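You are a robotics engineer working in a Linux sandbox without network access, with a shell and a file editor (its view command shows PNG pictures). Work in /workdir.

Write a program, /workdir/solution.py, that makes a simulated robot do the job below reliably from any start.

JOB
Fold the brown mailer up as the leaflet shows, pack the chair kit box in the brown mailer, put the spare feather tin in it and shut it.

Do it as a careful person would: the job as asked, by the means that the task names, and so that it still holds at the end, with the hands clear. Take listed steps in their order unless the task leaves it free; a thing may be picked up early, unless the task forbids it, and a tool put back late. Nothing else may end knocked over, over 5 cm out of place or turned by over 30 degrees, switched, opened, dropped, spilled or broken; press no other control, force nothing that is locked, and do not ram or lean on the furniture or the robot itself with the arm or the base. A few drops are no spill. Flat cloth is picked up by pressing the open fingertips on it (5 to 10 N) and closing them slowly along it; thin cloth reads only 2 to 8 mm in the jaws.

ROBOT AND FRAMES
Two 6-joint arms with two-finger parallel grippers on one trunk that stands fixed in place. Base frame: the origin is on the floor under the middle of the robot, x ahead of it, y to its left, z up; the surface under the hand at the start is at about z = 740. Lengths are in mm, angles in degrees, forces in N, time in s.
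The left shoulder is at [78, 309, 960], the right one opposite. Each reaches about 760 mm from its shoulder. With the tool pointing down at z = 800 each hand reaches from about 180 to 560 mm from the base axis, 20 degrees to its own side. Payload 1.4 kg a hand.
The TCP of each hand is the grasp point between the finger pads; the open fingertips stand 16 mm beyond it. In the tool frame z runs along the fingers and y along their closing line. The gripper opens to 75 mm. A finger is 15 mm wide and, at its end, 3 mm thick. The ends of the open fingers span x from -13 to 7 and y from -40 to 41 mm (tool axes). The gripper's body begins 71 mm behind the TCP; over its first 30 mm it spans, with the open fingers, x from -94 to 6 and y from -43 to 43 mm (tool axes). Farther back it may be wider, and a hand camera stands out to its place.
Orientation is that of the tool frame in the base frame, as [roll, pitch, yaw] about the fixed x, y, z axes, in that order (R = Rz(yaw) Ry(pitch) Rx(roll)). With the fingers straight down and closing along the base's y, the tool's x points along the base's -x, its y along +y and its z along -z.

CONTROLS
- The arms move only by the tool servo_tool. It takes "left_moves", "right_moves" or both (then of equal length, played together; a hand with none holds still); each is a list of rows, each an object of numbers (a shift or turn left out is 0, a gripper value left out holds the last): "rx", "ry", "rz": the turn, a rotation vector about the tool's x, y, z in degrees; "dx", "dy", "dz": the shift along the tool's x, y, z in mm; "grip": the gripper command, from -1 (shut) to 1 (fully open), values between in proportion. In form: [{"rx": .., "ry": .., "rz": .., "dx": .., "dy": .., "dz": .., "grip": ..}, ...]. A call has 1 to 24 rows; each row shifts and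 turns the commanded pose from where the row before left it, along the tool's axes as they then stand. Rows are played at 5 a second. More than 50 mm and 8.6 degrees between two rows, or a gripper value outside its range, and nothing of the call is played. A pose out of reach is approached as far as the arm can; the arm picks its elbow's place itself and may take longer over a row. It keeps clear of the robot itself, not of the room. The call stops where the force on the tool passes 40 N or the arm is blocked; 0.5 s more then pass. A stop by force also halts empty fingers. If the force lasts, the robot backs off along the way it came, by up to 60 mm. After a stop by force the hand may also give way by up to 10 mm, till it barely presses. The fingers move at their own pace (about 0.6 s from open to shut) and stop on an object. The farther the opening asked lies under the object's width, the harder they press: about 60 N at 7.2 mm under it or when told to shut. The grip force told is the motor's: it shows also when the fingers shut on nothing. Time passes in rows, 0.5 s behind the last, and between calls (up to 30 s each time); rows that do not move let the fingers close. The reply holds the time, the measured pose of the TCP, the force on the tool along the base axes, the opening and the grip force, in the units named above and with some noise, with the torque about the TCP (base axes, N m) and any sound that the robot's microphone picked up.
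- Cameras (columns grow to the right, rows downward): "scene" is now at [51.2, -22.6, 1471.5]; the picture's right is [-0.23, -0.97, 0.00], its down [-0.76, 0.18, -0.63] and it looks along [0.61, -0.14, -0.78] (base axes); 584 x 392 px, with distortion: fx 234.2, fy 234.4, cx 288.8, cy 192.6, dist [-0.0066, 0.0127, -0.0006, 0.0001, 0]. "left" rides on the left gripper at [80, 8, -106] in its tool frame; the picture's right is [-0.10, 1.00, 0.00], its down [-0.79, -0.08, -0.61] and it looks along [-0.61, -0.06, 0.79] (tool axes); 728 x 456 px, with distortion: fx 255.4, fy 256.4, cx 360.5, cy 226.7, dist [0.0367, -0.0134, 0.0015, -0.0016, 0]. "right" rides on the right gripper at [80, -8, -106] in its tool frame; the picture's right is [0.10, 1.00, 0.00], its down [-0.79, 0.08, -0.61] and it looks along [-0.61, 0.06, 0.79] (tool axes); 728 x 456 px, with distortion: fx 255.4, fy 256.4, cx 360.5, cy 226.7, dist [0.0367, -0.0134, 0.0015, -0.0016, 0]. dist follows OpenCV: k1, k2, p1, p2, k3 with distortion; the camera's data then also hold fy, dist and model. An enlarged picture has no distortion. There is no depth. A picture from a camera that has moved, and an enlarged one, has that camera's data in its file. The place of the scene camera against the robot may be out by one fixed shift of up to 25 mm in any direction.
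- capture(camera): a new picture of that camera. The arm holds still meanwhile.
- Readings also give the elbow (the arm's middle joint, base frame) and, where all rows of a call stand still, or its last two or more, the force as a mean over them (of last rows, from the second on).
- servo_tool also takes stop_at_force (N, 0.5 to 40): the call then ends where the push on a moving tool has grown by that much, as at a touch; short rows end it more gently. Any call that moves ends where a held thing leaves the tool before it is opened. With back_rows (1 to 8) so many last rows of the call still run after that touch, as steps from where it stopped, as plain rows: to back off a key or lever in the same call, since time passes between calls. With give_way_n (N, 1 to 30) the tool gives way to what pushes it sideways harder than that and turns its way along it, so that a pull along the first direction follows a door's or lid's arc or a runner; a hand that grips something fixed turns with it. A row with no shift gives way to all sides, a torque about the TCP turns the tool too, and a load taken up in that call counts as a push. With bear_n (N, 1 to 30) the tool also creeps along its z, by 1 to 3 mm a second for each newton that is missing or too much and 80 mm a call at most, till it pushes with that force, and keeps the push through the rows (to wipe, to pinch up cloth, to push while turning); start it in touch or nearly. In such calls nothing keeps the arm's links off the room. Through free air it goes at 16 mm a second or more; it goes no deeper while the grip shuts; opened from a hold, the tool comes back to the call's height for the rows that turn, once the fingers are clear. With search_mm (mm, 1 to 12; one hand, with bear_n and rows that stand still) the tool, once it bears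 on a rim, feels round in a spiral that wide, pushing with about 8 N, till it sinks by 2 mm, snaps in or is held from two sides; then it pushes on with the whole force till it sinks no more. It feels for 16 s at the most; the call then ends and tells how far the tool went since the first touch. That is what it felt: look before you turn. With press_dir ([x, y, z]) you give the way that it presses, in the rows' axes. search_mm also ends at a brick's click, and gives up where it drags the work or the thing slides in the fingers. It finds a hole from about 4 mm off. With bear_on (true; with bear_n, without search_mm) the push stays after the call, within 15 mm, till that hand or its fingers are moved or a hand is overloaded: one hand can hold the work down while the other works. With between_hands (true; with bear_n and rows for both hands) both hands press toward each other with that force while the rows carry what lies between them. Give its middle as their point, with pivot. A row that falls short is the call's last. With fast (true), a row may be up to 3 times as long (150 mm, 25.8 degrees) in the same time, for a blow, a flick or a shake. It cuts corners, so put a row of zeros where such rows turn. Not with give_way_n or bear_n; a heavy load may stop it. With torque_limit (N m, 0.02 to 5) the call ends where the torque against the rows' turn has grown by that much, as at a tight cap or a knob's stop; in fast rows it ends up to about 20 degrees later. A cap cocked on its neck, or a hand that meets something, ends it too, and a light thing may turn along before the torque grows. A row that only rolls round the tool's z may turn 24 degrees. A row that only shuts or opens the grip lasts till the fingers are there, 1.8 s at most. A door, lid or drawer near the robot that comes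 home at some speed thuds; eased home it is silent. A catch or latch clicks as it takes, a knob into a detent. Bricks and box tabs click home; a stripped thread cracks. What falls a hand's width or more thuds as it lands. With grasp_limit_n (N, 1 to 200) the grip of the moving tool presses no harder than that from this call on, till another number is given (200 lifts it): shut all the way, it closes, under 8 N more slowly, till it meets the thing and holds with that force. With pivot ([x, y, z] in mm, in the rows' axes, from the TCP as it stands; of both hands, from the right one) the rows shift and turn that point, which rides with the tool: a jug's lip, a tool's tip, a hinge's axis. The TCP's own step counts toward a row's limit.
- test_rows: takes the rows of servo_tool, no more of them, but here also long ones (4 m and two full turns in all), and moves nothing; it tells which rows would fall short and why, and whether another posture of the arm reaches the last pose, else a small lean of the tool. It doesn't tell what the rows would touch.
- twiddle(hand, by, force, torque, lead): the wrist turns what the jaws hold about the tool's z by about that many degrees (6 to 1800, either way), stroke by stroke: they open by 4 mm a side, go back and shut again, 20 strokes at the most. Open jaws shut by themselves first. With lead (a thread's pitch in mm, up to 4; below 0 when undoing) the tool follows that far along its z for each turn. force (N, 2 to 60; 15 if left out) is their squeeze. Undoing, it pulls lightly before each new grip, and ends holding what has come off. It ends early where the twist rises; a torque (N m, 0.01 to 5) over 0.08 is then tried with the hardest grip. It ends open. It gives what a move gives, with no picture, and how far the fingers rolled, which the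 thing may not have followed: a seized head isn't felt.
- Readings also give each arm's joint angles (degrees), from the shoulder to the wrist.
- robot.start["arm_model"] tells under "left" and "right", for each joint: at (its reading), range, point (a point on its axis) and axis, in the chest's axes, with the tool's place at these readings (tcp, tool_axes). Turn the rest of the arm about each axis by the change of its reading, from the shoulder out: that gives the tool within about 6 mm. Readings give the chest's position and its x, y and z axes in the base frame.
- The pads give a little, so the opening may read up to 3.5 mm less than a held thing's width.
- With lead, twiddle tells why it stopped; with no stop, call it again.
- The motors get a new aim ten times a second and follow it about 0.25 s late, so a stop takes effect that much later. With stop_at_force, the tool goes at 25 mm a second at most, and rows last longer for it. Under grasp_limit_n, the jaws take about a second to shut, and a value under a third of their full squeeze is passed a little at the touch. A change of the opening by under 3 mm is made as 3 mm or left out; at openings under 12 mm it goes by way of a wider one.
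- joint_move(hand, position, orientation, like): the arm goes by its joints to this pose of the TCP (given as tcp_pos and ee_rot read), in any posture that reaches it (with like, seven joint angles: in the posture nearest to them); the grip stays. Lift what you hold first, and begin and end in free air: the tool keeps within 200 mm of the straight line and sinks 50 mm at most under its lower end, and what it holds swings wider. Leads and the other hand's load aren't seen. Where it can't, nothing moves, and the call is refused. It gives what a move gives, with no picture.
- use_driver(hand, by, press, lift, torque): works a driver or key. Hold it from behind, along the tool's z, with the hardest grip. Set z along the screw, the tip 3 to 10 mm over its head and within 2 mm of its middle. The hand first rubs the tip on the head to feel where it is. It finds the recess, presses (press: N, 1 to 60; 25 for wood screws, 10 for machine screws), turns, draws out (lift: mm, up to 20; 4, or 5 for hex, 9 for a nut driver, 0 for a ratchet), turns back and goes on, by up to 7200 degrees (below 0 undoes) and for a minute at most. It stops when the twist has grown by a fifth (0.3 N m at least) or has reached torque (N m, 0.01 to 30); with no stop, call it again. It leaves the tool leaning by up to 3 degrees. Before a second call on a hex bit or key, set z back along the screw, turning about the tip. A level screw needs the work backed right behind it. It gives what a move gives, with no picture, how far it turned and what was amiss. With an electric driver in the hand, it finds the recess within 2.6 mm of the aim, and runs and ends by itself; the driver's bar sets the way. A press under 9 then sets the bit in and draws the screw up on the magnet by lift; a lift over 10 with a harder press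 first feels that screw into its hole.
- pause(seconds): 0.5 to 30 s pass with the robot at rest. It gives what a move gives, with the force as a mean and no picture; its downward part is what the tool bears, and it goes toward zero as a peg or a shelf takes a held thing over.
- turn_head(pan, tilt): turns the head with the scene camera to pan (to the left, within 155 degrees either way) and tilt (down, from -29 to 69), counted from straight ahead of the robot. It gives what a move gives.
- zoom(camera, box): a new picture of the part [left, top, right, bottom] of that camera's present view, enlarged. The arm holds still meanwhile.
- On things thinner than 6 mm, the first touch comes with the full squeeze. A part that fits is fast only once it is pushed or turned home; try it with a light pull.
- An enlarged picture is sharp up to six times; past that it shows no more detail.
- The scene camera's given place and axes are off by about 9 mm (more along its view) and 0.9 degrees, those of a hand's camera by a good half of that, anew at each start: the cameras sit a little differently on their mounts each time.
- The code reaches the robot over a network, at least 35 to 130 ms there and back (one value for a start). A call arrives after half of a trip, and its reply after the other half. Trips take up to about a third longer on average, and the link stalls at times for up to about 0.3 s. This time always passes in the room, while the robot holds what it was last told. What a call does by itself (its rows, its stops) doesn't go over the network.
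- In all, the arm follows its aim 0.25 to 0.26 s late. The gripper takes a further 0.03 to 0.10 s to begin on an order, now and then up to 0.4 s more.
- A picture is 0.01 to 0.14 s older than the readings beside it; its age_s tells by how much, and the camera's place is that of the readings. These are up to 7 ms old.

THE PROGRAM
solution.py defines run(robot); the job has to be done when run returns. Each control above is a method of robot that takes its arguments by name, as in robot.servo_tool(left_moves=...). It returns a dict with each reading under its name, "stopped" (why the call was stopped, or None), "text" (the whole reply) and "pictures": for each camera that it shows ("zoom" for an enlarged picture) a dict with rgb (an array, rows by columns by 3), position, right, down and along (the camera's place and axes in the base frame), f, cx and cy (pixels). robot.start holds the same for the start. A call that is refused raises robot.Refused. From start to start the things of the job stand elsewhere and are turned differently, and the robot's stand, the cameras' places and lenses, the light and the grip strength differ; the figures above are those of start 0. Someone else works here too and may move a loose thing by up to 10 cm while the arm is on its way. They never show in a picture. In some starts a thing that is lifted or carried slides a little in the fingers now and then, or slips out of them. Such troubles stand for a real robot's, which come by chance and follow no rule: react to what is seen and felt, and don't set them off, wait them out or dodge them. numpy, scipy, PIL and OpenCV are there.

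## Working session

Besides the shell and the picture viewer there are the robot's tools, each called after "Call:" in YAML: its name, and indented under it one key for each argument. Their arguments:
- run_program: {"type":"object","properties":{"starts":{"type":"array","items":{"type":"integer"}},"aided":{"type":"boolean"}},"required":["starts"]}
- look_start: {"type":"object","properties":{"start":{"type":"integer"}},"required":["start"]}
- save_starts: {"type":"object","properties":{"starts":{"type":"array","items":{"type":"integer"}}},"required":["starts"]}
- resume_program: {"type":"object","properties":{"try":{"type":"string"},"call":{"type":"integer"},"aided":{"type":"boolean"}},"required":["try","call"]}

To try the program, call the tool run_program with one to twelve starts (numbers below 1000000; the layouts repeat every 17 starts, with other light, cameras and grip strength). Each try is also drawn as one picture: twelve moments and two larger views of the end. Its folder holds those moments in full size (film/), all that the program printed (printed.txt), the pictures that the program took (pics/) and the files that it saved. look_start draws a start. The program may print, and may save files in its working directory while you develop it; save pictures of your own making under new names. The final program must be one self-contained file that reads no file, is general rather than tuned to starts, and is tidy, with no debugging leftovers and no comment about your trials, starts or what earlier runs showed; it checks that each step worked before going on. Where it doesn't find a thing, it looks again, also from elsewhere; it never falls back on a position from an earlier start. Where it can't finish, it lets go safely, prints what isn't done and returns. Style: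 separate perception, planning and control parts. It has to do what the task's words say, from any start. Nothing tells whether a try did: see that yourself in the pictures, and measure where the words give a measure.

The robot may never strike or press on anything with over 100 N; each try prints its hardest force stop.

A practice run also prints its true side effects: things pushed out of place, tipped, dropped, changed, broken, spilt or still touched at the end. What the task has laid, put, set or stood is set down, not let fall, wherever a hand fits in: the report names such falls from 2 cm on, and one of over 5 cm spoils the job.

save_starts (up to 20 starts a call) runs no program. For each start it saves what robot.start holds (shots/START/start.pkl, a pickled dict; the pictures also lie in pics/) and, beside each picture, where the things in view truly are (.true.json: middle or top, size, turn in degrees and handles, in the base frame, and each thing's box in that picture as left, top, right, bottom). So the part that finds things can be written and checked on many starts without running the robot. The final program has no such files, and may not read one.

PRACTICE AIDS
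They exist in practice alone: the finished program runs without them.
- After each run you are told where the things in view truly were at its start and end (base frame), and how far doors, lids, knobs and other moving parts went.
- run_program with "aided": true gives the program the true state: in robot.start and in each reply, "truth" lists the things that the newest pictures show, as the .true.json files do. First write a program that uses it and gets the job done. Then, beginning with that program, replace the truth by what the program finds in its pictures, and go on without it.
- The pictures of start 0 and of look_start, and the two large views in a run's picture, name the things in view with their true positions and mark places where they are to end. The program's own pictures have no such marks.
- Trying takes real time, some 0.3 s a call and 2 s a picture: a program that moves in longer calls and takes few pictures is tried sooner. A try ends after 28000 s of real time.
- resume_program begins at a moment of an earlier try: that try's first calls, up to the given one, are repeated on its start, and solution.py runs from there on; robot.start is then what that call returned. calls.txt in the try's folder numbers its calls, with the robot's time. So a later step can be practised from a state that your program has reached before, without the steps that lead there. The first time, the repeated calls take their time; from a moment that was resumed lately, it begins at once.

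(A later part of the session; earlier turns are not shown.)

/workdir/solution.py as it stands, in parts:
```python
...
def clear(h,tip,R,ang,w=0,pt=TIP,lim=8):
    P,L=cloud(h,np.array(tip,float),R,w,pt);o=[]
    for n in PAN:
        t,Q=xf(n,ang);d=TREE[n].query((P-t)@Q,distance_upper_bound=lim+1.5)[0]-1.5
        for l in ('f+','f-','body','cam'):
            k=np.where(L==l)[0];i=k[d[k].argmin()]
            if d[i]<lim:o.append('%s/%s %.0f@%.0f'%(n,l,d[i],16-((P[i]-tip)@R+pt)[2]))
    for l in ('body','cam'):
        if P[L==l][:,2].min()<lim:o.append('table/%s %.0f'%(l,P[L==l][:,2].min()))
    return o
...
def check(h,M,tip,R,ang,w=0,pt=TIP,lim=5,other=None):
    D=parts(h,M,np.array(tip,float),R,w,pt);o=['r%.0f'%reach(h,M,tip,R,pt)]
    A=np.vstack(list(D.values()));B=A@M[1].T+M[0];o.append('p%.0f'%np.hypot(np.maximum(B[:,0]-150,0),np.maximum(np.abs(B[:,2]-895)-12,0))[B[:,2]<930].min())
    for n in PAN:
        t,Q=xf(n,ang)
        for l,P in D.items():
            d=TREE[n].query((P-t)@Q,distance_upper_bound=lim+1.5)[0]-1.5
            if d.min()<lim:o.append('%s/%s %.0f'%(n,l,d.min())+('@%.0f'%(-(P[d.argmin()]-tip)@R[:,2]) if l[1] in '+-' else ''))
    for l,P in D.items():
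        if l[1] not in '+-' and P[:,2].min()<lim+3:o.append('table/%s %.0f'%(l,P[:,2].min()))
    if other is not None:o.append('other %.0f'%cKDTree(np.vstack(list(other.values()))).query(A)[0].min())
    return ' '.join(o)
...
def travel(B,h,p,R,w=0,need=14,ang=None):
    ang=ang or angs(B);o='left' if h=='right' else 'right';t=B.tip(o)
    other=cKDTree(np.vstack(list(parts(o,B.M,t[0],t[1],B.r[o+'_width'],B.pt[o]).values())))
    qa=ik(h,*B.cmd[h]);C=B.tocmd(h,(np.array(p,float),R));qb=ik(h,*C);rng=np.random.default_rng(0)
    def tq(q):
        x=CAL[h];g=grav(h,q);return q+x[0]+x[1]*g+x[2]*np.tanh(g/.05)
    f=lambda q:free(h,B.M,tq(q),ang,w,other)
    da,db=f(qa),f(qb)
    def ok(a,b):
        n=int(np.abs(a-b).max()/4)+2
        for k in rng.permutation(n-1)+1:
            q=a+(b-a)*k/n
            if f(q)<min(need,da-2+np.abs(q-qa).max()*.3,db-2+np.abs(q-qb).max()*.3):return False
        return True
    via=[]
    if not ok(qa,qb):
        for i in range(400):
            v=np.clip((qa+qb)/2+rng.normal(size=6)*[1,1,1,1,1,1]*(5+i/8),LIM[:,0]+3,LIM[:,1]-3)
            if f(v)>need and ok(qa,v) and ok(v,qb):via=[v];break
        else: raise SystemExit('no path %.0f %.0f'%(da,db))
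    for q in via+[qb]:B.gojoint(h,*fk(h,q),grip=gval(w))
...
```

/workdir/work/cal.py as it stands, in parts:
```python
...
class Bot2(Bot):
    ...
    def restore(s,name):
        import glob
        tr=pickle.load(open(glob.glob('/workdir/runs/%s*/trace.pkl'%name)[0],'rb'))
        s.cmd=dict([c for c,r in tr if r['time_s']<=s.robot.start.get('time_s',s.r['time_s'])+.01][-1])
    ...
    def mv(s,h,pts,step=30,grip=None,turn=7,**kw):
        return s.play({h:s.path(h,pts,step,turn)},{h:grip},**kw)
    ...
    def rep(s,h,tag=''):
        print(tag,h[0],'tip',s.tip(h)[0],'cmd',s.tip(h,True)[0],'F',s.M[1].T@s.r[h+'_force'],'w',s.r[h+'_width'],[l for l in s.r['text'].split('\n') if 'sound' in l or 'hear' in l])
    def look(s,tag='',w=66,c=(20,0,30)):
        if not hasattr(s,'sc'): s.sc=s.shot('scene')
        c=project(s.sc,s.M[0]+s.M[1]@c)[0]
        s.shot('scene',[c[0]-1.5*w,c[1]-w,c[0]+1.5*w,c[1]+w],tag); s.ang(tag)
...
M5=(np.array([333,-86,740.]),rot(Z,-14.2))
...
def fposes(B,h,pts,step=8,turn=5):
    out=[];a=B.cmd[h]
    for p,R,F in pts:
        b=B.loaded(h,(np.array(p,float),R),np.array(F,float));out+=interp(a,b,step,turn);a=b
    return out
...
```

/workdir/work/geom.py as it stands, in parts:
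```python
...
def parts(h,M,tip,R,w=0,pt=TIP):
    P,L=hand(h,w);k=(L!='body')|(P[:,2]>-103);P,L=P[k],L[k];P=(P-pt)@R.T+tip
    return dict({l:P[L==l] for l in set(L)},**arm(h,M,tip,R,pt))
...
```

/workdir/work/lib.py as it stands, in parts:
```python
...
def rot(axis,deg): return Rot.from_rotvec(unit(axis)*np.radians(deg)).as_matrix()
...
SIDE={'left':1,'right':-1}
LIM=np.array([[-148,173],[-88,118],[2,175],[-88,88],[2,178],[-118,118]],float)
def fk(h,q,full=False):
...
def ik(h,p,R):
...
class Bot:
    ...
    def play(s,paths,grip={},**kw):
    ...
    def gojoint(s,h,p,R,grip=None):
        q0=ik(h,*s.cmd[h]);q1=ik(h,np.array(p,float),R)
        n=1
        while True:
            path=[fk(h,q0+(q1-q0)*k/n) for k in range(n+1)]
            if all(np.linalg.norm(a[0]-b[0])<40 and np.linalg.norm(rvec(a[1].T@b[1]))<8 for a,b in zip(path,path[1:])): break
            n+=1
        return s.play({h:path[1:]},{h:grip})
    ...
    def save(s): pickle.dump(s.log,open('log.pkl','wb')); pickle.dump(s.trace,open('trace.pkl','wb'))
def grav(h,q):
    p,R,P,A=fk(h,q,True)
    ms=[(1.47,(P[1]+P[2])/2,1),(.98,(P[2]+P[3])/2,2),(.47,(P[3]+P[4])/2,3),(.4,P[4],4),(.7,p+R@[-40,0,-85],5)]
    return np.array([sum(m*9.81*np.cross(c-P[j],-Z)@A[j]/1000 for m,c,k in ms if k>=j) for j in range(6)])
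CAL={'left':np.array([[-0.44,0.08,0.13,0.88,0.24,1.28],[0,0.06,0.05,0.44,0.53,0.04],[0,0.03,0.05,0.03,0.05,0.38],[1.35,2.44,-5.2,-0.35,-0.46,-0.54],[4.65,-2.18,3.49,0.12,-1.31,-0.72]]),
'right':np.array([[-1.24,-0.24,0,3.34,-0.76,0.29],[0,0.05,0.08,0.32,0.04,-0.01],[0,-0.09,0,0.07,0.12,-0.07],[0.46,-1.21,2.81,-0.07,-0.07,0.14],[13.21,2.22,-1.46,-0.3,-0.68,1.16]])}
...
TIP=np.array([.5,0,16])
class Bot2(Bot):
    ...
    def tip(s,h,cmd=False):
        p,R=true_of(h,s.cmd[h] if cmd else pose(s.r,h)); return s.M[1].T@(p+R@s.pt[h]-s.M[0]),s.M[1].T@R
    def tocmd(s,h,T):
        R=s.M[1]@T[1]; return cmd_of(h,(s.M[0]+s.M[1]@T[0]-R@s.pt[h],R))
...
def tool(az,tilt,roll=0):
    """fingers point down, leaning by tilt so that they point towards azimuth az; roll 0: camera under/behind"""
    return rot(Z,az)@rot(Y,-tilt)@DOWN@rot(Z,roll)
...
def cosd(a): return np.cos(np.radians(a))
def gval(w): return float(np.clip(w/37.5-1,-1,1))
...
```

Call:
run_program:
  starts: [5]
  aided: true

```text
start 5: the program ran to its end; ended at 54 s after 422 calls; force stops 0; side effects: none; picture: runs/055_start5/film.png
truly, at the start (base frame, mm): brown mailer middle [333.0, -86.0, 741.0], turned -104.0 degrees; chair kit box middle [415.0, 236.0, 751.0], turned 153.0 degrees; brown mailer inside top [337.0, -87.0, 743.0], turned -104.0 degrees; spare feather tin middle [224.0, 109.0, 749.0], turned 68.0 degrees; brown mailer front wall middle [252.0, -66.0, 741.0], turned to 0.0 degrees (shut 90.0, open 0.0); brown mailer back wall middle [415.0, -107.0, 741.0], turned to -0.0 degrees (shut 90.0, open 0.0); brown mailer left inner wall middle [384.0, 114.0, 741.0], turned to -0.0 degrees (shut 90.0, open 0.0); brown mailer right outer wall middle [300.0, -218.0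, 741.0], turned to -0.0 degrees (shut 90.0, open 0.0); brown mailer right front ear middle [223.0, -185.0, 741.0], turned to -0.0 degrees (shut 90.0, open 0.0); brown mailer right back ear middle [383.0, -225.0, 741.0], turned to 0.0 degrees (shut 90.0, open 0.0); brown mailer left wall top middle [375.0, 81.0, 741.0], turned to -0.0 degrees (shut 90.0, open 0.0); brown mailer right wall top middle [291.0, -253.0, 741.0], turned to -0.0 degrees (shut 90.0, open 0.0); brown mailer left outer wall middle [366.0, 46.0, 741.0], turned to -0.0 degrees (shut 90.0, open 0.0); brown mailer left front ear middle [283.0, 53.0, 741.0], turned to -0.0 degrees (shut 90.0, open 0.0); brown mailer left back ear middle [443.0, 13.0, 741.0], turned to 0.0 degrees (shut 90.0, open 0.0); brown mailer lid middle [495.0, -127.0, 741.0], turned to -0.0 degrees (shut 90.0, open 0.0)
truly, at the end (base frame, mm): brown mailer middle [333.0, -86.0, 741.0], turned -104.0 degrees; chair kit box middle [415.0, 236.0, 751.0], turned 153.0 degrees; brown mailer inside top [337.0, -87.0, 743.0], turned -104.0 degrees; spare feather tin middle [224.0, 109.0, 749.0], turned 68.0 degrees; brown mailer right back ear middle [383.0, -225.0, 741.0], turned to 0.0 degrees (shut 90.0, open 0.0); brown mailer right lid wing middle [466.0, -239.0, 741.0], turned to 0.0 degrees (shut 90.0, open 0.0); brown mailer right outer wall middle [300.0, -218.0, 741.0], turned to -0.0 degrees (shut 90.0, open 0.0); brown mailer right wall top middle [291.0, -253.0, 741.0], turned to -0.0 degrees (shut 90.0, open 0.0); brown mailer right inner wall middle [282.0, -287.0, 741.0], turned to -0.0 degrees (shut 90.0, open 0.0); brown mailer back wall middle [415.0, -107.0, 741.0], turned to -0.0 degrees (shut 90.0, open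 0.0); brown mailer lid middle [495.0, -127.0, 741.0], turned to -0.0 degrees (shut 90.0, open 0.0); brown mailer tuck flap middle [571.0, -146.0, 741.0], turned to -0.0 degrees (shut 90.0, open 0.0); brown mailer right front ear middle [223.0, -185.0, 741.0], turned to -0.0 degrees (shut 90.0, open 0.0); brown mailer front wall middle [252.0, -66.0, 741.0], turned to 0.0 degrees (shut 90.0, open 0.0); brown mailer left lid wing middle [523.0, -14.0, 741.0], turned to 0.0 degrees (shut 90.0, open 0.0); brown mailer left back ear middle [443.0, 13.0, 741.0], turned to 0.0 degrees (shut 90.0, open 0.0)
truly, parts that move: brown mailer front wall turns from 90 (shut) to 0 (open) degrees: 0 at the start, 0 to 0 on the way, 0 at the end; brown mailer back wall turns from 90 (shut) to 0 (open) degrees: -0 at the start, -0 to -0 on the way, -0 at the end; brown mailer left inner wall turns from 90 (shut) to 0 (open) degrees: -0 at the start, -0 to -0 on the way, -0 at the end; brown mailer right outer wall turns from 90 (shut) to 0 (open) degrees: -0 at the start, -0 to -0 on the way, -0 at the end; brown mailer right front ear turns from 90 (shut) to 0 (open) degrees: -0 at the start, -0 to -0 on the way, -0 at the end; brown mailer right back ear turns from 90 (shut) to 0 (open) degrees: 0 at the start, 0 to 0 on the way, 0 at the end; brown mailer left wall top turns from 90 (shut) to 0 (open) degrees: -0 at the start, -0 to -0 on the way, -0 at the end; brown mailer right wall top turns from 90 (shut) to 0 (open) degrees: -0 at the start, -0 to -0 on the way, -0 at the end
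37.98587105251266 every row is in reach
57.248594711341745 every row is in reach
16.23552048997176 every row is in reach
3.5583149924525346 every row is in reach
59.145869849028394 every row is in reach
0.0 right hand would fall short: row 1 (row 1: the arm would meet the robot's body; short by 5.0 mm and 1.0 degrees; no clear posture reaches the last pose from here; it does with the tool turned by [-11.
```

```bash
cd /workdir/work; cat > t.py <<'E'
from geom import *
import re
O=pickle.load(open('../runs/055_start5/body.pkl','rb'));I=(np.zeros(3),np.eye(3));h='right'
bad=np.array(['every row' not in o[3] for o in O]);c=np.array([o[2] for o in O])
for lo,hi in((-1,0),(0,5),(5,10),(10,15),(15,20),(20,30),(30,40),(40,60)):
    m=(c>lo)&(c<=hi);print(lo,hi,m.sum(),bad[m].sum())
D=[parts(h,I,o[0],o[1]) for o in O]
for o,d,b in zip(O,D,bad):
    if b and o[2]>3:
        sh=re.search(r'short by ([\d.]+)',o[3]).group(1)
        print('%.0f'%o[2],sh,'body' in o[3],{k:v[v[:,0].argmin()].round().astype(int).tolist() for k,v in d.items() if v[:,0].min()<190 and k!='fore'})
E
python3 t.py
```

```text
-1 0 74 37
0 5 43 11
5 10 18 1
10 15 31 8
15 20 35 9
20 30 55 9
30 40 58 5
40 60 106 4
31 12.0 True {np.str_('cam'): [154, -423, 811], 'j4': [125, -380, 1018], 'j6': [170, -380, 957]}
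13 84.0 True {np.str_('f+'): [186, -28, 821], np.str_('cam'): [75, 16, 825], np.str_('f-'): [171, -48, 820], np.str_('body'): [149, -56, 853], 'j5': [173, -1, 931], 'j4': [141, -52, 1009], 'j6': [150, -36, 946]}
18 16.0 True {np.str_('cam'): [141, -408, 823]}
15 72.0 True {np.str_('f+'): [149, -213, 946], np.str_('cam'): [37, -240, 930], np.str_('f-'): [152, -237, 947], np.str_('body'): [127, -196, 976], 'j5': [133, -201, 1082], 'j4': [61, -249, 1126], 'j6': [97, -231, 1062]}
15 17.0 True {np.str_('cam'): [95, -265, 944], np.str_('body'): [165, -337, 907], 'j5': [175, -448, 963], 'j4': [126, -412, 1038], 'j6': [136, -409, 963]}
51 61.0 True {np.str_('cam'): [120, -444, 741], np.str_('body'): [181, -407, 825]}
21 14.0 True {np.str_('cam'): [144, -284, 834]}
4 19.0 True {np.str_('cam'): [130, -134, 843], 'j5': [188, 28, 793], 'j4': [187, 42, 867], 'j6': [170, 9, 820]}
47 4.0 True {np.str_('cam'): [156, -257, 809]}
16 8.0 True {np.str_('cam'): [157, -168, 797], 'j4': [126, -159, 960], 'j6': [166, -116, 895]}
5 47.0 True {np.str_('f+'): [168, -382, 824], np.str_('cam'): [57, -411, 845], np.str_('f-'): [171, -407, 824], np.str_('body'): [157, -366, 859], 'j4': [135, -405, 1008], 'j6': [157, -407, 950]}
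16 38.0 True {np.str_('f+'): [158, -206, 936], np.str_('cam'): [71, -272, 976], np.str_('f-'): [171, -227, 939], np.str_('body'): [143, -189, 969], 'j4': [143, -189, 1117], 'j6': [162, -196, 1064]}
18 57.0 True {np.str_('f+'): [160, -74, 778], np.str_('cam'): [101, -224, 828], np.str_('f-'): [160, -75, 776], np.str_('body'): [181, -163, 769]}
19 22.0 True {np.str_('cam'): [142, -288, 773], 'j4': [146, -372, 953], 'j6': [189, -363, 890]}
18 10.0 True {np.str_('cam'): [156, -69, 865], 'j5': [152, -40, 1017], 'j4': [103, -123, 1049], 'j6': [138, -68, 970]}
27 31.0 True {np.str_('cam'): [142, -17, 815], 'j4': [182, -28, 1033], 'j6': [187, -21, 960]}
10 8.0 True {np.str_('cam'): [157, 42, 844], 'j4': [179, 80, 1062], 'j6': [184, 90, 980]}
12 70.0 True {np.str_('cam'): [77, -18, 836], np.str_('f-'): [185, -56, 824], np.str_('body'): [170, -66, 860], 'j4': [164, -37, 1008], 'j6': [174, -26, 948]}
5 41.0 True {np.str_('cam'): [124, -402, 858], np.str_('body'): [179, -353, 902], 'j5': [144, -421, 1011], 'j4': [71, -366, 1032], 'j6': [119, -392, 966]}
29 56.0 True {np.str_('cam'): [116, -356, 806], 'j4': [119, -379, 1001], 'j6': [161, -382, 941]}
37 40.0 True {np.str_('cam'): [127, -388, 798], 'j6': [187, -467, 906]}
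27 30.0 True {np.str_('cam'): [150, 54, 765], 'j4': [181, 84, 985], 'j6': [177, 75, 914]}
14 68.0 True {np.str_('f+'): [158, -341, 925], np.str_('cam'): [44, -354, 936], np.str_('f-'): [159, -365, 927], np.str_('body'): [146, -320, 957], 'j5': [177, -387, 1065], 'j4': [102, -364, 1106], 'j6': [133, -353, 1051]}
16 61.0 True {np.str_('f+'): [149, -308, 790], np.str_('cam'): [40, -322, 835], np.str_('f-'): [135, -317, 771], np.str_('body'): [122, -354, 774], 'j5': [164, -431, 785], 'j4': [166, -453, 867], 'j6': [142, -432, 826]}
40 7.0 True {np.str_('f+'): [156, -376, 784], np.str_('f-'): [156, -365, 804], np.str_('body'): [157, -369, 830], 'j6': [179, -410, 802]}
10 38.0 True {np.str_('f+'): [162, -173, 832], np.str_('cam'): [65, -259, 940], np.str_('f-'): [161, -175, 831], np.str_('body'): [159, -256, 871], 'j6': [186, -249, 906]}
21 51.0 False {np.str_('f+'): [188, -331, 845], np.str_('f-'): [183, -321, 868], np.str_('body'): [171, -345, 896], 'j6': [177, -446, 901]}
14 71.0 True {np.str_('f+'): [163, -304, 922], np.str_('cam'): [47, -319, 942], np.str_('f-'): [160, -329, 922], np.str_('body'): [149, -346, 956], 'j4': [130, -343, 1103], 'j6': [148, -309, 1049]}
20 59.0 True {np.str_('cam'): [102, -339, 781], 'j4': [163, -438, 944], 'j6': [169, -433, 872]}
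24 34.0 True {np.str_('cam'): [139, -176, 781], 'j4': [117, -193, 983], 'j6': [166, -158, 928]}
26 12.0 True {np.str_('cam'): [154, -340, 839], 'j4': [106, -376, 1000], 'j6': [162, -389, 934]}
33 33.0 True {np.str_('cam'): [140, -15, 811]}
10 11.0 True {np.str_('cam'): [148, -71, 840], 'j4': [124, -211, 977], 'j6': [181, -189, 927]}
56 12.0 True {np.str_('cam'): [84, -290, 1001], np.str_('body'): [178, -341, 989], 'j4': [177, -370, 1144]}
21 6.0 True {np.str_('cam'): [148, -412, 835]}
49 22.0 True {np.str_('cam'): [93, -339, 972], 'j4': [187, -358, 1125]}
24 45.0 True {np.str_('f+'): [187, -360, 937], np.str_('cam'): [70, -343, 948], np.str_('f-'): [177, -381, 928], np.str_('body'): [157, -405, 953], 'j4': [134, -411, 1112], 'j6': [153, -412, 1050]}
30 23.0 True {np.str_('cam'): [145, -49, 827]}
```

```bash
cd /workdir/work; cat > t.py <<'E'
from geom import *
import re
O=pickle.load(open('../runs/055_start5/body.pkl','rb'));I=(np.zeros(3),np.eye(3));h='right'
bad=np.array(['every row' not in o[3] and 'body' in o[3] for o in O])
D=[parts(h,I,o[0],o[1]) for o in O]
best=[]
for zt in (860,880,900,920,940,960):
  for mg in (0,):
    f={k:np.array([d[k][d[k][:,2]<zt,0].min(initial=400) for d in D]) for k in D[0]}
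    th={k:f[k][~bad].min() for k in f}
    pred=np.any([f[k]<th[k] for k in f],0)
    print(zt,{str(k):int(v) for k,v in th.items()},'missed',(bad&~pred).sum(),'of',bad.sum())
zt=900
f={k:np.array([d[k][d[k][:,2]<zt,0].min(initial=400) for d in D]) for k in D[0]}
m=np.min([f[k] for k in f],0)
for lo in range(100,200,10): s=(m>=lo)&(m<lo+10);print(lo,s.sum(),bad[s].sum())
for o,d,b,mm in zip(O,D,bad,m):
    if b and mm>160: print(int(mm),{str(k):v[v[:,0].argmin()].round().astype(int).tolist() for k,v in d.items() if v[:,0].min()<190 and k!='fore'})
E
python3 t.py
```

```text
860 {'f+': 64, 'f-': 61, 'body': 31, 'cam': 77, 'j5': -52, 'j4': 150, 'j6': -11, 'fore': 400} missed 63 of 79
880 {'f+': 64, 'f-': 61, 'body': 31, 'cam': 61, 'j5': -52, 'j4': -61, 'j6': -27, 'fore': 160} missed 65 of 79
900 {'f+': 64, 'f-': 61, 'body': 31, 'cam': 50, 'j5': -52, 'j4': -90, 'j6': -27, 'fore': 157} missed 68 of 79
920 {'f+': 64, 'f-': 61, 'body': 31, 'cam': 19, 'j5': -52, 'j4': -93, 'j6': -27, 'fore': -83} missed 74 of 79
940 {'f+': 51, 'f-': 61, 'body': 31, 'cam': 19, 'j5': -52, 'j4': -93, 'j6': -27, 'fore': -88} missed 74 of 79
960 {'f+': 38, 'f-': 54, 'body': 23, 'cam': 19, 'j5': -52, 'j4': -93, 'j6': -27, 'fore': -93} missed 73 of 79
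100 10 5
110 7 1
120 12 9
130 11 6
140 20 8
150 40 13
160 40 3
170 45 1
180 38 1
190 45 2
180 {'f+': [149, -213, 946], 'f-': [152, -237, 947], 'body': [127, -196, 976], 'cam': [37, -240, 930], 'j5': [133, -201, 1082], 'j4': [61, -249, 1126], 'j6': [97, -231, 1062]}
176 {'body': [165, -337, 907], 'cam': [95, -265, 944], 'j5': [175, -448, 963], 'j4': [126, -412, 1038], 'j6': [136, -409, 963]}
169 {'f+': [158, -206, 936], 'f-': [171, -227, 939], 'body': [143, -189, 969], 'cam': [71, -272, 976], 'j4': [143, -189, 1117], 'j6': [162, -196, 1064]}
194 {'f+': [185, -256, 915], 'body': [166, -235, 943], 'cam': [75, -292, 919], 'j4': [118, -240, 1096], 'j6': [149, -255, 1039]}
167 {'f+': [158, -341, 925], 'f-': [159, -365, 927], 'body': [146, -320, 957], 'cam': [44, -354, 936], 'j5': [177, -387, 1065], 'j4': [102, -364, 1106], 'j6': [133, -353, 1051]}
166 {'f+': [163, -304, 922], 'f-': [160, -329, 922], 'body': [149, -346, 956], 'cam': [47, -319, 942], 'j4': [130, -343, 1103], 'j6': [148, -309, 1049]}
211 {'body': [178, -341, 989], 'cam': [84, -290, 1001], 'j4': [177, -370, 1144]}
212 {'cam': [93, -339, 972], 'j4': [187, -358, 1125]}
193 {'f+': [187, -360, 937], 'f-': [177, -381, 928], 'body': [157, -405, 953], 'cam': [70, -343, 948], 'j4': [134, -411, 1112], 'j6': [153, -412, 1050]}
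```

```bash
cd /workdir
cat > work/fast.py <<'E'
from lib import *
from scipy.spatial import cKDTree, ConvexHull
from scipy import ndimage as ndi
import warnings;warnings.simplefilter('ignore')
def rect(u0,u1,v0,v1): return [(u0,v0),(u1,v0),(u1,v1),(u0,v1)]
def both(P): return P+[(u,-v) for u,v in P[::-1]]
POLY={'base':(rect(-51.5,51.5,-103.3,103.3),None,None,None),
 'fw':(rect(-116.4,-51.5,-100,100),'base',(-51.5,0,1.5),Y),'bw':(rect(51.5,116.5,-100,100),'base',(51.5,0,1.5),-Y),
 'l':(rect(116.5,216.3,-92.3,92.3),'bw',(116.5,0,1.5),-Y),
 'tf':(both([(216.3,87.2),(251.8,87.2),(268.5,80.4),(275.3,63.9)]),'l',(216.3,0,1.5),-Y)}
for n,s in (('l',1),('r',-1)):
    m=lambda P:[(u,s*v) for u,v in P];ear=[(54.9,100),(114.5,100),(113,121.7),(98.3,146.8),(59.1,146.8),(54.9,141)]
    POLY[n+'fe']=(m([(-u,v) for u,v in ear]),'fw',(0,100*s,1.5),s*X);POLY[n+'be']=(m(ear),'bw',(0,100*s,1.5),s*X)
    POLY[n+'ow']=(m(rect(-52.8,52.8,103.3,168.4)),'base',(0,103.3*s,1.5),s*X)
    POLY[n+'wt']=(m(rect(-48.5,48.5,168.4,175.2)),n+'ow',(0,168.4*s,1.5),s*X)
    POLY[n+'iw']=(m([(-48.5,175.2),(48.5,175.2),(45.7,237.2),(10,237.2),(8.2,240.5),(-8.2,240.5),(-10,237.2),(-45.7,237.2)]),n+'wt',(0,175.2*s,1.5),s*X)
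    POLY[n+'wg']=(m([(120.4,92.3),(120.4,100),(124.7,110.6),(130.4,119.5),(137.6,128.1),(147.8,137.4),(161.7,147.7),(190.1,147.7),(209.4,92.3)]),'l',(0,92.3*s,1.5),s*X)
NAMES=list(POLY)
def _sdf(P):
    im=np.ones((600,520),np.uint8);cv2.fillPoly(im,[np.round((np.array(P)+[180,300])*16).astype(np.int32)],0,shift=4);return ndi.distance_transform_edt(im).astype(np.float32)
SDF=np.array([_sdf(POLY[n][0]) for n in NAMES])
def frames(ang):
    F={}
    for n,(P,par,c,ax) in POLY.items():
        if par is None: F[n]=(np.zeros(3),np.eye(3));continue
        t,R=F[par];Q=rot(ax,ang.get(n,0));c=np.array(c,float);F[n]=(t+R@(c-Q@c),R@Q)
    return F
def on(F,n,p): return F[n][0]+F[n][1]@np.array(p,float)
def stack(F): return np.array([F[n][0] for n in NAMES]),np.array([F[n][1] for n in NAMES])
def gaps(S,P):
    Q=(P[None]-S[0][:,None])@S[1]
    i=np.clip(Q[...,1]+300.5,0,599).astype(int);j=np.clip(Q[...,0]+180.5,0,519).astype(int)
    return np.hypot(SDF[np.arange(len(NAMES))[:,None],i,j],Q[...,2]-1.5)-1.5
def surf(V,step):
    V=np.array(V,float);out=[]
    for s in ConvexHull(V).simplices:
        a,b,c=V[s];n=int(max(np.linalg.norm(b-a),np.linalg.norm(c-a),np.linalg.norm(c-b))/step)+1
        i,j=np.mgrid[:n+1,:n+1];m=i+j<=n
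        out.append(a+np.outer(i[m]/n,b-a)+np.outer(j[m]/n,c-a))
    P=np.vstack(out);return np.vstack([V,P[np.unique(np.round(P/step),axis=0,return_index=True)[1]]])
def box(x,y,z): return [(a,b,c) for a in x for b in y for c in z]
SEC=[(16,-5,2.5),(-11,-26,7),(-32,-46,15),(-43,-66,19),(-49,-93,22),(-65,-93,25)]
FING=np.vstack([surf([(x,y,z) for z,x0,t in (a,b) for x in (x0,6) for y in (0,t)],st) for a,b,st in zip(SEC,SEC[1:],(4,6,9,11,11))])
BODY=surf(box((-94,6),(-43,43),(-65,-101)),11)
CAM={h:np.vstack([surf(np.array(box((-21,21),(-21,21),(-24,0)))@np.array([[-.79,0,-.61],[0,1,0],[-.61,0,.79]])+[80,8*SIDE[h],-106],10),surf(box((-8,75),(-12,12),(-110,-122)),14)]) for h in SIDE}
def shape(h,q,w):
    """points (base frame), radii, labels"""
    p,R,P,A=fk(h,q,True);a5=A[4]*SIDE[h]
    L=np.vstack([FING+[0,w/2,0],FING*[1,-1,1]-[0,w/2,0],BODY,CAM[h]])
    S=np.vstack([np.linspace(P[4]+35*a5,P[4]+80*a5,4),np.linspace(P[3]-18*A[3],P[3]+18*A[3],3),np.linspace(P[4]-10*R[:,2],P[4]+60*R[:,2],4),np.linspace(P[2],P[3],10)])
    return np.vstack([L@R.T+p,S]),np.r_[np.zeros(len(L)),[35]*4,[39]*3,[36]*4,[38]*10]
LAB={h:np.array(['f+']*len(FING)+['f-']*len(FING)+['body']*len(BODY)+['cam']*len(CAM[h])+['j5']*4+['j4']*3+['j6']*4+['fore']*10) for h in SIDE}
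def bodygap(W,r):
    k=slice(0,-10);W,r=W[k],r[k];return (np.where(W[:,2]-r<920,W[:,0]-165,W[:,0]-110)-r*.6)[np.abs(W[:,1])<520].min(initial=99)
def place(h,M,tip,R,w=0,pt=TIP):
    Rb=M[1]@R;q=ik(h,M[0]+M[1]@np.array(tip,float)-Rb@pt,Rb)
    if q is None or np.isnan(q).any(): return None
    W,r=shape(h,q,w);return q,W,(W-M[0])@M[1],r
def other(h,M,tip,R,w=0,pt=TIP):
    q,W,P,r=place(h,M,tip,R,w,pt);return cKDTree(P[r==0]),P[r>0],r[r>0]
def othergap(O,P,r): return min((O[0].query(P[::2],distance_upper_bound=90)[0]-r[::2]).min(),(np.linalg.norm(P[::2,None]-O[1],axis=2)-r[::2,None]-O[2]).min())
def show(h,M,tip,R,ang,w=0,pt=TIP,O=None,lim=6):
    s=place(h,M,tip,R,w,pt)
    if s is None: return 'unreachable'
    q,W,P,r=s;o=['r%.0f b%.0f'%(min((q-LIM[:,0]).min(),(LIM[:,1]-q).min()),bodygap(W,r))];G=gaps(stack(frames(ang)),P)-r
    for n,g in zip(NAMES+['table'],list(G)+[P[:,2]-r]):
        for l in ('f+','f-','body','cam','j5','j4','j6','fore'):
            k=np.where(LAB[h]==l)[0];i=k[g[k].argmin()]
            if g[i]<lim:o.append('%s/%s %.0f'%(n,l,g[i])+('@%.0f'%(-(P[i]-tip)@R[:,2]) if l[1] in '+-' else ''))
    if O is not None:o.append('other %.0f'%othergap(O,P,r))
    return ' '.join(o)
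def score(h,M,tip,R,S,touch,w=0,pt=TIP,O=None,cap=12):
    s=place(h,M,tip,R,w,pt)
    if s is None: return -60
    q,W,P,r=s;m=min((q-LIM[:,0]).min(),(LIM[:,1]-q).min(),(q[2]-LIM[2,0]) and 150-q[2]+8)
    if m<0: return -30+m/5
    b=bodygap(W,r)
    if b<-10: return -20+b/5
    G=np.vstack([gaps(S,P)-r,P[:,2]-r]);far=np.linalg.norm(P-tip,axis=1)
    t=[m*1.5,b]
    for n,g in zip(NAMES+['table'],G):
        if n in touch: k=far>12;t.append((g[k]/np.minimum(far[k],60)*60).min())
        else: t.append(g.min())
    if O is not None:t.append(othergap(O,P,r)-10)
    t=np.minimum(t,cap);return t.min()+.05*(t-cap).sum()
def unturn(R):
    z=R[:,2];tl=np.degrees(np.arccos(-z[2]));az=np.degrees(np.arctan2(z[1],z[0]));Q=tool(az,tl).T@R
    return int(round(az)),int(round(tl)),int(round(np.degrees(np.arctan2(Q[1,0],Q[0,0]))))
def optimise(fs,n=500,pen=.04,seed=0,maxtilt=85):
    rng=np.random.default_rng(seed);C=[]
    while len(C)<n*6 and len(C)<20000:
        C.append(tool(rng.uniform(-180,180),np.degrees(np.arccos(rng.uniform(cosd(maxtilt),1))),rng.uniform(-180,180)))
    C=np.array(C)
    for it in range(3):
        Sc=np.array([[f(R) for R in C] for f in fs]);keep=np.unique(np.argsort(-Sc,1)[:,:250]);C,Sc=C[keep],Sc[:,keep]
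        D=np.degrees(np.arccos(np.clip((np.einsum('aij,bij->ab',C,C)-1)/2,-1,1)));D=pen*D+(D/25)**2*.5
        V=Sc[0];bk=[]
        for s in Sc[1:]: T=V[:,None]-D;bk.append(T.argmax(0));V=T.max(0)+s
        i=[V.argmax()]
        for b in bk[::-1]:i.append(b[i[-1]])
        best=C[i[::-1]];sc=Sc[np.arange(len(fs)),i[::-1]]
        C=np.array(list(best)+[Rot.from_rotvec(np.radians(rng.normal(size=3)*(10,4,0)[it])).as_matrix()@best[rng.integers(len(best))] for k in range(n)])
    return best,sc
def angs(B):
    o={}
    for t in B.truth:
        n=''.join(w[0] for w in t['name'].replace('brown mailer','').split())
        if 'now' in t:o[{'llw':'lwg','rlw':'rwg'}.get(n,n)]=t['now']
    return o
def tq(h,q):
    x=CAL[h];g=grav(h,q);return q+x[0]+x[1]*g+x[2]*np.tanh(g/.05)
def travel(B,h,p,R,w=0,need=14,ang=None):
    B.known=dict(getattr(B,'known',{}),**angs(B));S=stack(frames(ang or B.known));o='left' if h=='right' else 'right';t=B.tip(o)
    O=other(o,B.M,t[0],t[1],B.r[o+'_width'],B.pt[o])
    qa=ik(h,*B.cmd[h]);C=B.tocmd(h,(np.array(p,float),R));qb=ik(h,*C);rng=np.random.default_rng(0);wm=max(w,B.r[h+'_width'])
    x=CAL[h][4];Rb=Rot.from_rotvec(np.radians(x[3:])).as_matrix();c=np.array([333,-86,743.])
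    def f(q):
        b=bodygap(*shape(h,q,wm));W,r=shape(h,tq(h,q),wm);P=((W-c)@Rb.T+c+x[:3]-B.M[0])@B.M[1]
        return min((gaps(S,P)-r).min(),(P[:,2]-r).min(),othergap(O,P,r)-15,b+need-4)
    da,db=f(qa),f(qb)
    def ok(a,b):
        n=int(np.abs(a-b).max()/3)+2
        for k in rng.permutation(n-1)+1:
            q=a+(b-a)*k/n
            if f(q)<min(need,da-2+np.abs(q-qa).max()*.3,db-2+np.abs(q-qb).max()*.3):return False
        return True
    via=[]
    if not ok(qa,qb):
        A,Bq=[],[]
        for i in range(900):
            v=np.clip(qa+(qb-qa)*rng.random()+rng.normal(size=6)*(5+i/16),LIM[:,0]+3,LIM[:,1]-3)
            if f(v)<need: continue
            a,b=ok(qa,v),ok(v,qb)
            if a and b: via=[v];break
            if a: A.append(v);via=next(([v,u] for u in Bq[-6:] if ok(v,u)),[])
            if b: Bq.append(v);via=next(([u,v] for u in A[-6:] if ok(u,v)),[])
            if via: break
        else: B.save();raise SystemExit('no path %.0f %.0f'%(da,db))
    for q in via+[qb]:B.gojoint(h,*fk(h,q),grip=gval(w))
def tipoff(R,m): return 2.5*abs(R[:,1]@m)+5.5*abs(R[:,0]@m)
def pushpt(ang,n,p,R,face=-1):
    """tip against the outer (face=-1) or inner (+1) face of panel n at blank point p"""
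    F=frames(ang);m=-face*F[n][1][:,2];return on(F,n,(p[0],p[1],1.5))-m*(1.5+tipoff(R,m)),m
E
cat > work/mk.sh <<'E'
cd /workdir; cat work/base.py work/cal.py > work/lib.py; (cat work/lib.py; tail -n +2 work/fast.py; cat work/e1.py) > solution.py; python3 -c "import ast;ast.parse(open('solution.py').read())"
E
cd work; cat > t.py <<'E'
from fast import *
import time,sys
M=(np.array([339,-145,740.]),rot(Z,0));h='right'
O=other('left',M,[0,25,3],tool(-90,22))
print(len(LAB[h]))
n,end=sys.argv[1],int(sys.argv[2])
K=[(-20,28),(10,28),(40,26),(70,24),(100,22),(125,20),(150,20)]
def mk(th,s):
    ang=dict(bw=70,fw=75,rwg=14);ang.update({'rfe':80} if n=='rbe' else {});ang[n]=th;a2=dict(ang);a2[n]=max(th,0);S=stack(frames(a2))
    return lambda R:score(h,M,pushpt(ang,n,(end*(51.5+s),-136),R)[0],R,S,[n],O=O),ang,a2
t=time.time();fs=[mk(*k) for k in K];best,sc=optimise([f[0] for f in fs],n=300);print(time.time()-t)
for k,R,s,f in zip(K,best,sc,fs):
    p=pushpt(f[1],n,(end*(51.5+k[1]),-136),R)[0];print(k+unturn(R),'%.0f'%s,show(h,M,p,R,f[2],O=O,lim=10))
E
python3 t.py rfe -1 & python3 t.py rbe 1 > /tmp/o2; wait; cat /tmp/o2
```

```text
1283
39.15620756149292
(-20, 28, 72, 41, -180) 12 r27 b13 rfe/f+ 7@23 other 131
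(10, 28, 62, 43, 175) 8 r24 b13 rfe/f+ 0@-0 rfe/f- 2@-0 other 135
(40, 26, 68, 41, 178) 12 r29 b41 rfe/f+ 0@0 rfe/f- 1@-0 other 112
(70, 24, 74, 40, -179) 12 r34 b65 rfe/f+ 0@0 rfe/f- 0@0 other 90
(100, 22, 82, 39, -175) 12 r38 b82 rfe/f+ 1@0 rfe/f- 0@0 other 64
(125, 20, 85, 38, -175) 12 r37 b85 rfe/f+ 2@0 rfe/f- 0@0 other 50
(150, 20, 87, 37, -175) 12 r35 b80 rfe/f+ 2@0 rfe/f- -0@-0 other 45
1283
33.5337872505188
(-20, 28, 124, 38, 154) 12 r8 b99 other 105
(10, 28, 127, 39, 155) 9 r7 b99 rbe/f+ 1@0 rbe/f- 0@0 other 114
(40, 26, 98, 46, 121) 12 r28 b99 rbe/f+ 0@0 rbe/f- 1@0 other 145
(70, 24, 85, 51, 107) 12 r39 b81 rbe/f+ -0@-0 rbe/f- 1@-0 other 138
(100, 22, 73, 58, 95) 12 r30 b56 rbe/f+ 0@0 rbe/f- 1@0 other 85
(125, 20, 62, 64, 85) 12 r26 b45 rbe/f+ -0@-0 rbe/f- 1@-0 other 77
(150, 20, 57, 68, 85) 12 r25 b50 rbe/f+ -0@-0 rbe/f- 0@-0 other 73
```

```bash
cd /workdir; cat >> work/cal.py <<'E'
FEAR=[(-22,28,70,41,180),(10,28,66,42,178),(40,26,68,41,178),(70,24,74,40,180),(100,22,82,39,185),(125,20,85,38,185),(152,20,87,37,185)]
BEAR=[(-22,28,92,52,100),(10,28,92,52,100),(40,26,90,52,100),(70,24,84,52,100),(100,22,73,56,95),(125,20,62,60,88),(152,20,57,62,85)]
def earpath(n,A,T,F=2):
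    o=[];end=1 if n[1]=='b' else -1;side=1 if n[0]=='l' else -1
    for th,s,az,tl,ro in T:
        R=tool(-side*az,tl,-side*ro);p,m=pushpt(dict(A,**{n:th}),n,(end*(51.5+s),side*136),R);o.append((p,R,F*m*(th>0)))
    return o
E
cat > work/e1.py <<'E'
def run(robot):
    B=Bot2(robot,M5);B.restore('053');h='right';L='left';B.M=(np.array([339,-145,740.]),rot(Z,0));B.look('held')
    for n,T in(('rfe',FEAR),('rbe',BEAR)):
        A=angs(B);P=earpath(n,A,T)
        p,R,F=P[0]
        travel(B,h,p-30*R[:,2],R);B.mv(h,[p]);B.look('start');B.save()
        for grp in (P[1:4],P[4:6],P[6:]):
            B.play({h:fposes(B,h,grp,10)});B.rep(h);B.look('ear')
        P=earpath(n,A,T,0)
        B.play({h:fposes(B,h,P[-2:1:-1],15)});t,R=B.tip(h,True);B.mv(h,[t-70*R[:,2]]);B.look('back');B.save()
E
bash work/mk.sh
```

```text
(no output)
```

Call:
resume_program:
  try: "053_start5"
  call: 154
  aided: true

```text
start 5: the program ran to its end; ended at 243 s after 27 calls; force stops 0; side effects: mailer is still touched; picture: runs/056_start5/film.png
truly, at the start (base frame, mm): brown mailer middle [333.0, -86.0, 741.0], turned -104.0 degrees; chair kit box middle [415.0, 236.0, 751.0], turned 153.0 degrees; brown mailer inside top [337.0, -87.0, 743.0], turned -104.0 degrees; spare feather tin middle [224.0, 109.0, 749.0], turned 68.0 degrees; brown mailer front wall middle [252.0, -66.0, 741.0], turned to 0.0 degrees (shut 90.0, open 0.0); brown mailer back wall middle [415.0, -107.0, 741.0], turned to -0.0 degrees (shut 90.0, open 0.0); brown mailer left inner wall middle [384.0, 114.0, 741.0], turned to -0.0 degrees (shut 90.0, open 0.0); brown mailer right outer wall middle [300.0, -218.0, 741.0], turned to -0.0 degrees (shut 90.0, open 0.0); brown mailer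 right front ear middle [223.0, -185.0, 741.0], turned to -0.0 degrees (shut 90.0, open 0.0); brown mailer right back ear middle [383.0, -225.0, 741.0], turned to 0.0 degrees (shut 90.0, open 0.0); brown mailer left wall top middle [375.0, 81.0, 741.0], turned to -0.0 degrees (shut 90.0, open 0.0); brown mailer right wall top middle [291.0, -253.0, 741.0], turned to -0.0 degrees (shut 90.0, open 0.0); brown mailer left outer wall middle [366.0, 46.0, 741.0], turned to -0.0 degrees (shut 90.0, open 0.0); brown mailer left front ear middle [283.0, 53.0, 741.0], turned to -0.0 degrees (shut 90.0, open 0.0); brown mailer left back ear middle [443.0, 13.0, 741.0], turned to 0.0 degrees (shut 90.0, open 0.0); brown mailer lid middle [495.0, -127.0, 741.0], turned to -0.0 degrees (shut 90.0, open 0.0)
truly, at the end (base frame, mm): brown mailer middle [339.0, -146.0, 741.0], turned -90.0 degrees; chair kit box middle [415.0, 236.0, 751.0], turned 153.0 degrees; brown mailer inside top [343.0, -146.0, 743.0], turned -90.0 degrees; spare feather tin middle [224.0, 109.0, 749.0], turned 68.0 degrees; brown mailer front wall middle [276.0, -146.0, 771.0], turned to 68.3 degrees (shut 90.0, open 0.0); brown mailer back wall middle [408.0, -146.0, 769.0], turned to 57.7 degrees (shut 90.0, open 0.0); brown mailer right inner wall middle [340.0, -353.0, 742.0], turned to 0.1 degrees (shut 90.0, open 0.0); brown mailer right wall top middle [340.0, -318.0, 742.0], turned to 0.0 degrees (shut 90.0, open 0.0); brown mailer right back ear middle [389.0, -251.0, 779.0], turned to 75.8 degrees (shut 90.0, open 0.0); brown mailer left outer wall middle [339.0, -10.0, 742.0], turned to 0.1 degrees (shut 90.0, open 0.0); brown mailer right lid wing middle [447.0, -261.0, 842.0], turned to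 14.0 degrees (shut 90.0, open 0.0); brown mailer right outer wall middle [340.0, -282.0, 741.0], turned to 0.0 degrees (shut 90.0, open 0.0); brown mailer left front ear middle [275.0, -24.0, 770.0], turned to -1.2 degrees (shut 90.0, open 0.0); brown mailer left back ear middle [407.0, -23.0, 767.0], turned to -1.1 degrees (shut 90.0, open 0.0); brown mailer right front ear middle [297.0, -250.0, 779.0], turned to 80.3 degrees (shut 90.0, open 0.0); brown mailer left wall top middle [338.0, 26.0, 742.0], turned to 1.3 degrees (shut 90.0, open 0.0)
truly, parts that move: brown mailer front wall turns from 90 (shut) to 0 (open) degrees: 0 at the start, 0 to 86.2 on the way, 68.3 at the end; brown mailer back wall turns from 90 (shut) to 0 (open) degrees: -0 at the start, -0 to 76.7 on the way, 57.7 at the end; brown mailer left inner wall turns from 90 (shut) to 0 (open) degrees: -0 at the start, -0 to -0 on the way, -0 at the end; brown mailer right outer wall turns from 90 (shut) to 0 (open) degrees: -0 at the start, -0 to -0 on the way, 0 at the end; brown mailer right front ear turns from 90 (shut) to 0 (open) degrees: -0 at the start, -1.2 to 156.4 on the way, 80.3 at the end; brown mailer right back ear turns from 90 (shut) to 0 (open) degrees: 0 at the start, -1.1 to 148.1 on the way, 75.8 at the end; brown mailer left wall top turns from 90 (shut) to 0 (open) degrees: -0 at the start, -0 to 1.3 on the way, 1.3 at the end; brown mailer right wall top turns from 90 (shut) to 0 (open) degrees: -0 at the start, -0 to -0 on the way, 0 at the end
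held M[339.0, -145.0, 741.0] -90.0 t0 fw=75 bw=70 rlwg=14 lfe=-1 lbe=-1 l=1 tf=1 lwt=1 llwg=1 rfe=-1 rbe=-1
start M[339.0, -145.0, 741.0] -90.0 t0 rfe=-1 fw=75 bw=70 lfe=-1 lbe=-1 l=1 lwt=1 rbe=-1
 r tip [ -30.4 -117.7   31.5] cmd [ -27.7 -115.1   35. ] F [-3.2  1.6  2.7] w 0.0 []
ear M[339.0, -145.0, 741.0] -90.0 t0 rfe=66 fw=86 bw=70 rbe=-1 lfe=-1 lbe=-1 l=1 rlwg=14
 r tip [-29.2 -81.9  28.6] cmd [-32.9 -79.9  29.3] F [ 2.1 -3.7 -2.9] w 0.0 []
ear M[339.0, -145.0, 741.0] -90.0 t0 rfe=131 fw=71 bw=70 rbe=-1 lfe=-1 lbe=-1 l=1 rlwg=14
 r tip [-40.9 -69.2  24.8] cmd [-46.7 -67.1  25.1] F [ 1.2 -2.3 -1. ] w 0.0 []
ear M[339.0, -146.0, 741.0] -90.0 t0 rfe=156 bw=70 fw=68 lbe=-1 lfe=-1 rbe=-1 l=1 lwt=1
back M[339.0, -146.0, 741.0] -90.0 t0 bw=70 fw=68 rfe=80 lbe=-1 lfe=-1 l=1 lwt=1 llwg=1
start M[339.0, -146.0, 741.0] -90.0 t0 rbe=-1 bw=70 fw=68 rlwg=14 lbe=-1 lfe=-1 rfe=80 l=1
 r tip [  27.4 -115.5   31.1] cmd [  25.5 -113.    36.7] F [ 2.6 -2.9 -1.7] w 0.0 []
ear M[339.0, -146.0, 741.0] -90.0 t0 rbe=74 bw=76 rfe=80 fw=68 rlwg=14 lbe=-1 lfe=-1 l=1
 r tip [ 28.5 -80.4  28.5] cmd [ 30.2 -80.4  31.8] F [ 0.2 -2.3 -0.4] w 0.0 []
ear M[339.0, -146.0, 741.0] -90.0 t0 rbe=125 rfe=80 fw=68 bw=63 rlwg=14 lfe=-1 lbe=-1 l=1
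 r tip [ 42.1 -71.4  27.4] cmd [ 43.2 -71.3  28. ] F [-0.1 -2.5  0.4] w 0.0 []
ear M[339.0, -146.0, 741.0] -90.0 t0 rbe=148 fw=68 bw=58 rfe=80 rlwg=14 lfe=-1 lbe=-1 l=1
back M[339.0, -146.0, 741.0] -90.0 t0 fw=68 bw=58 rbe=76 rlwg=14 lfe=-1 lbe=-1 rfe=80 lwt=1
```

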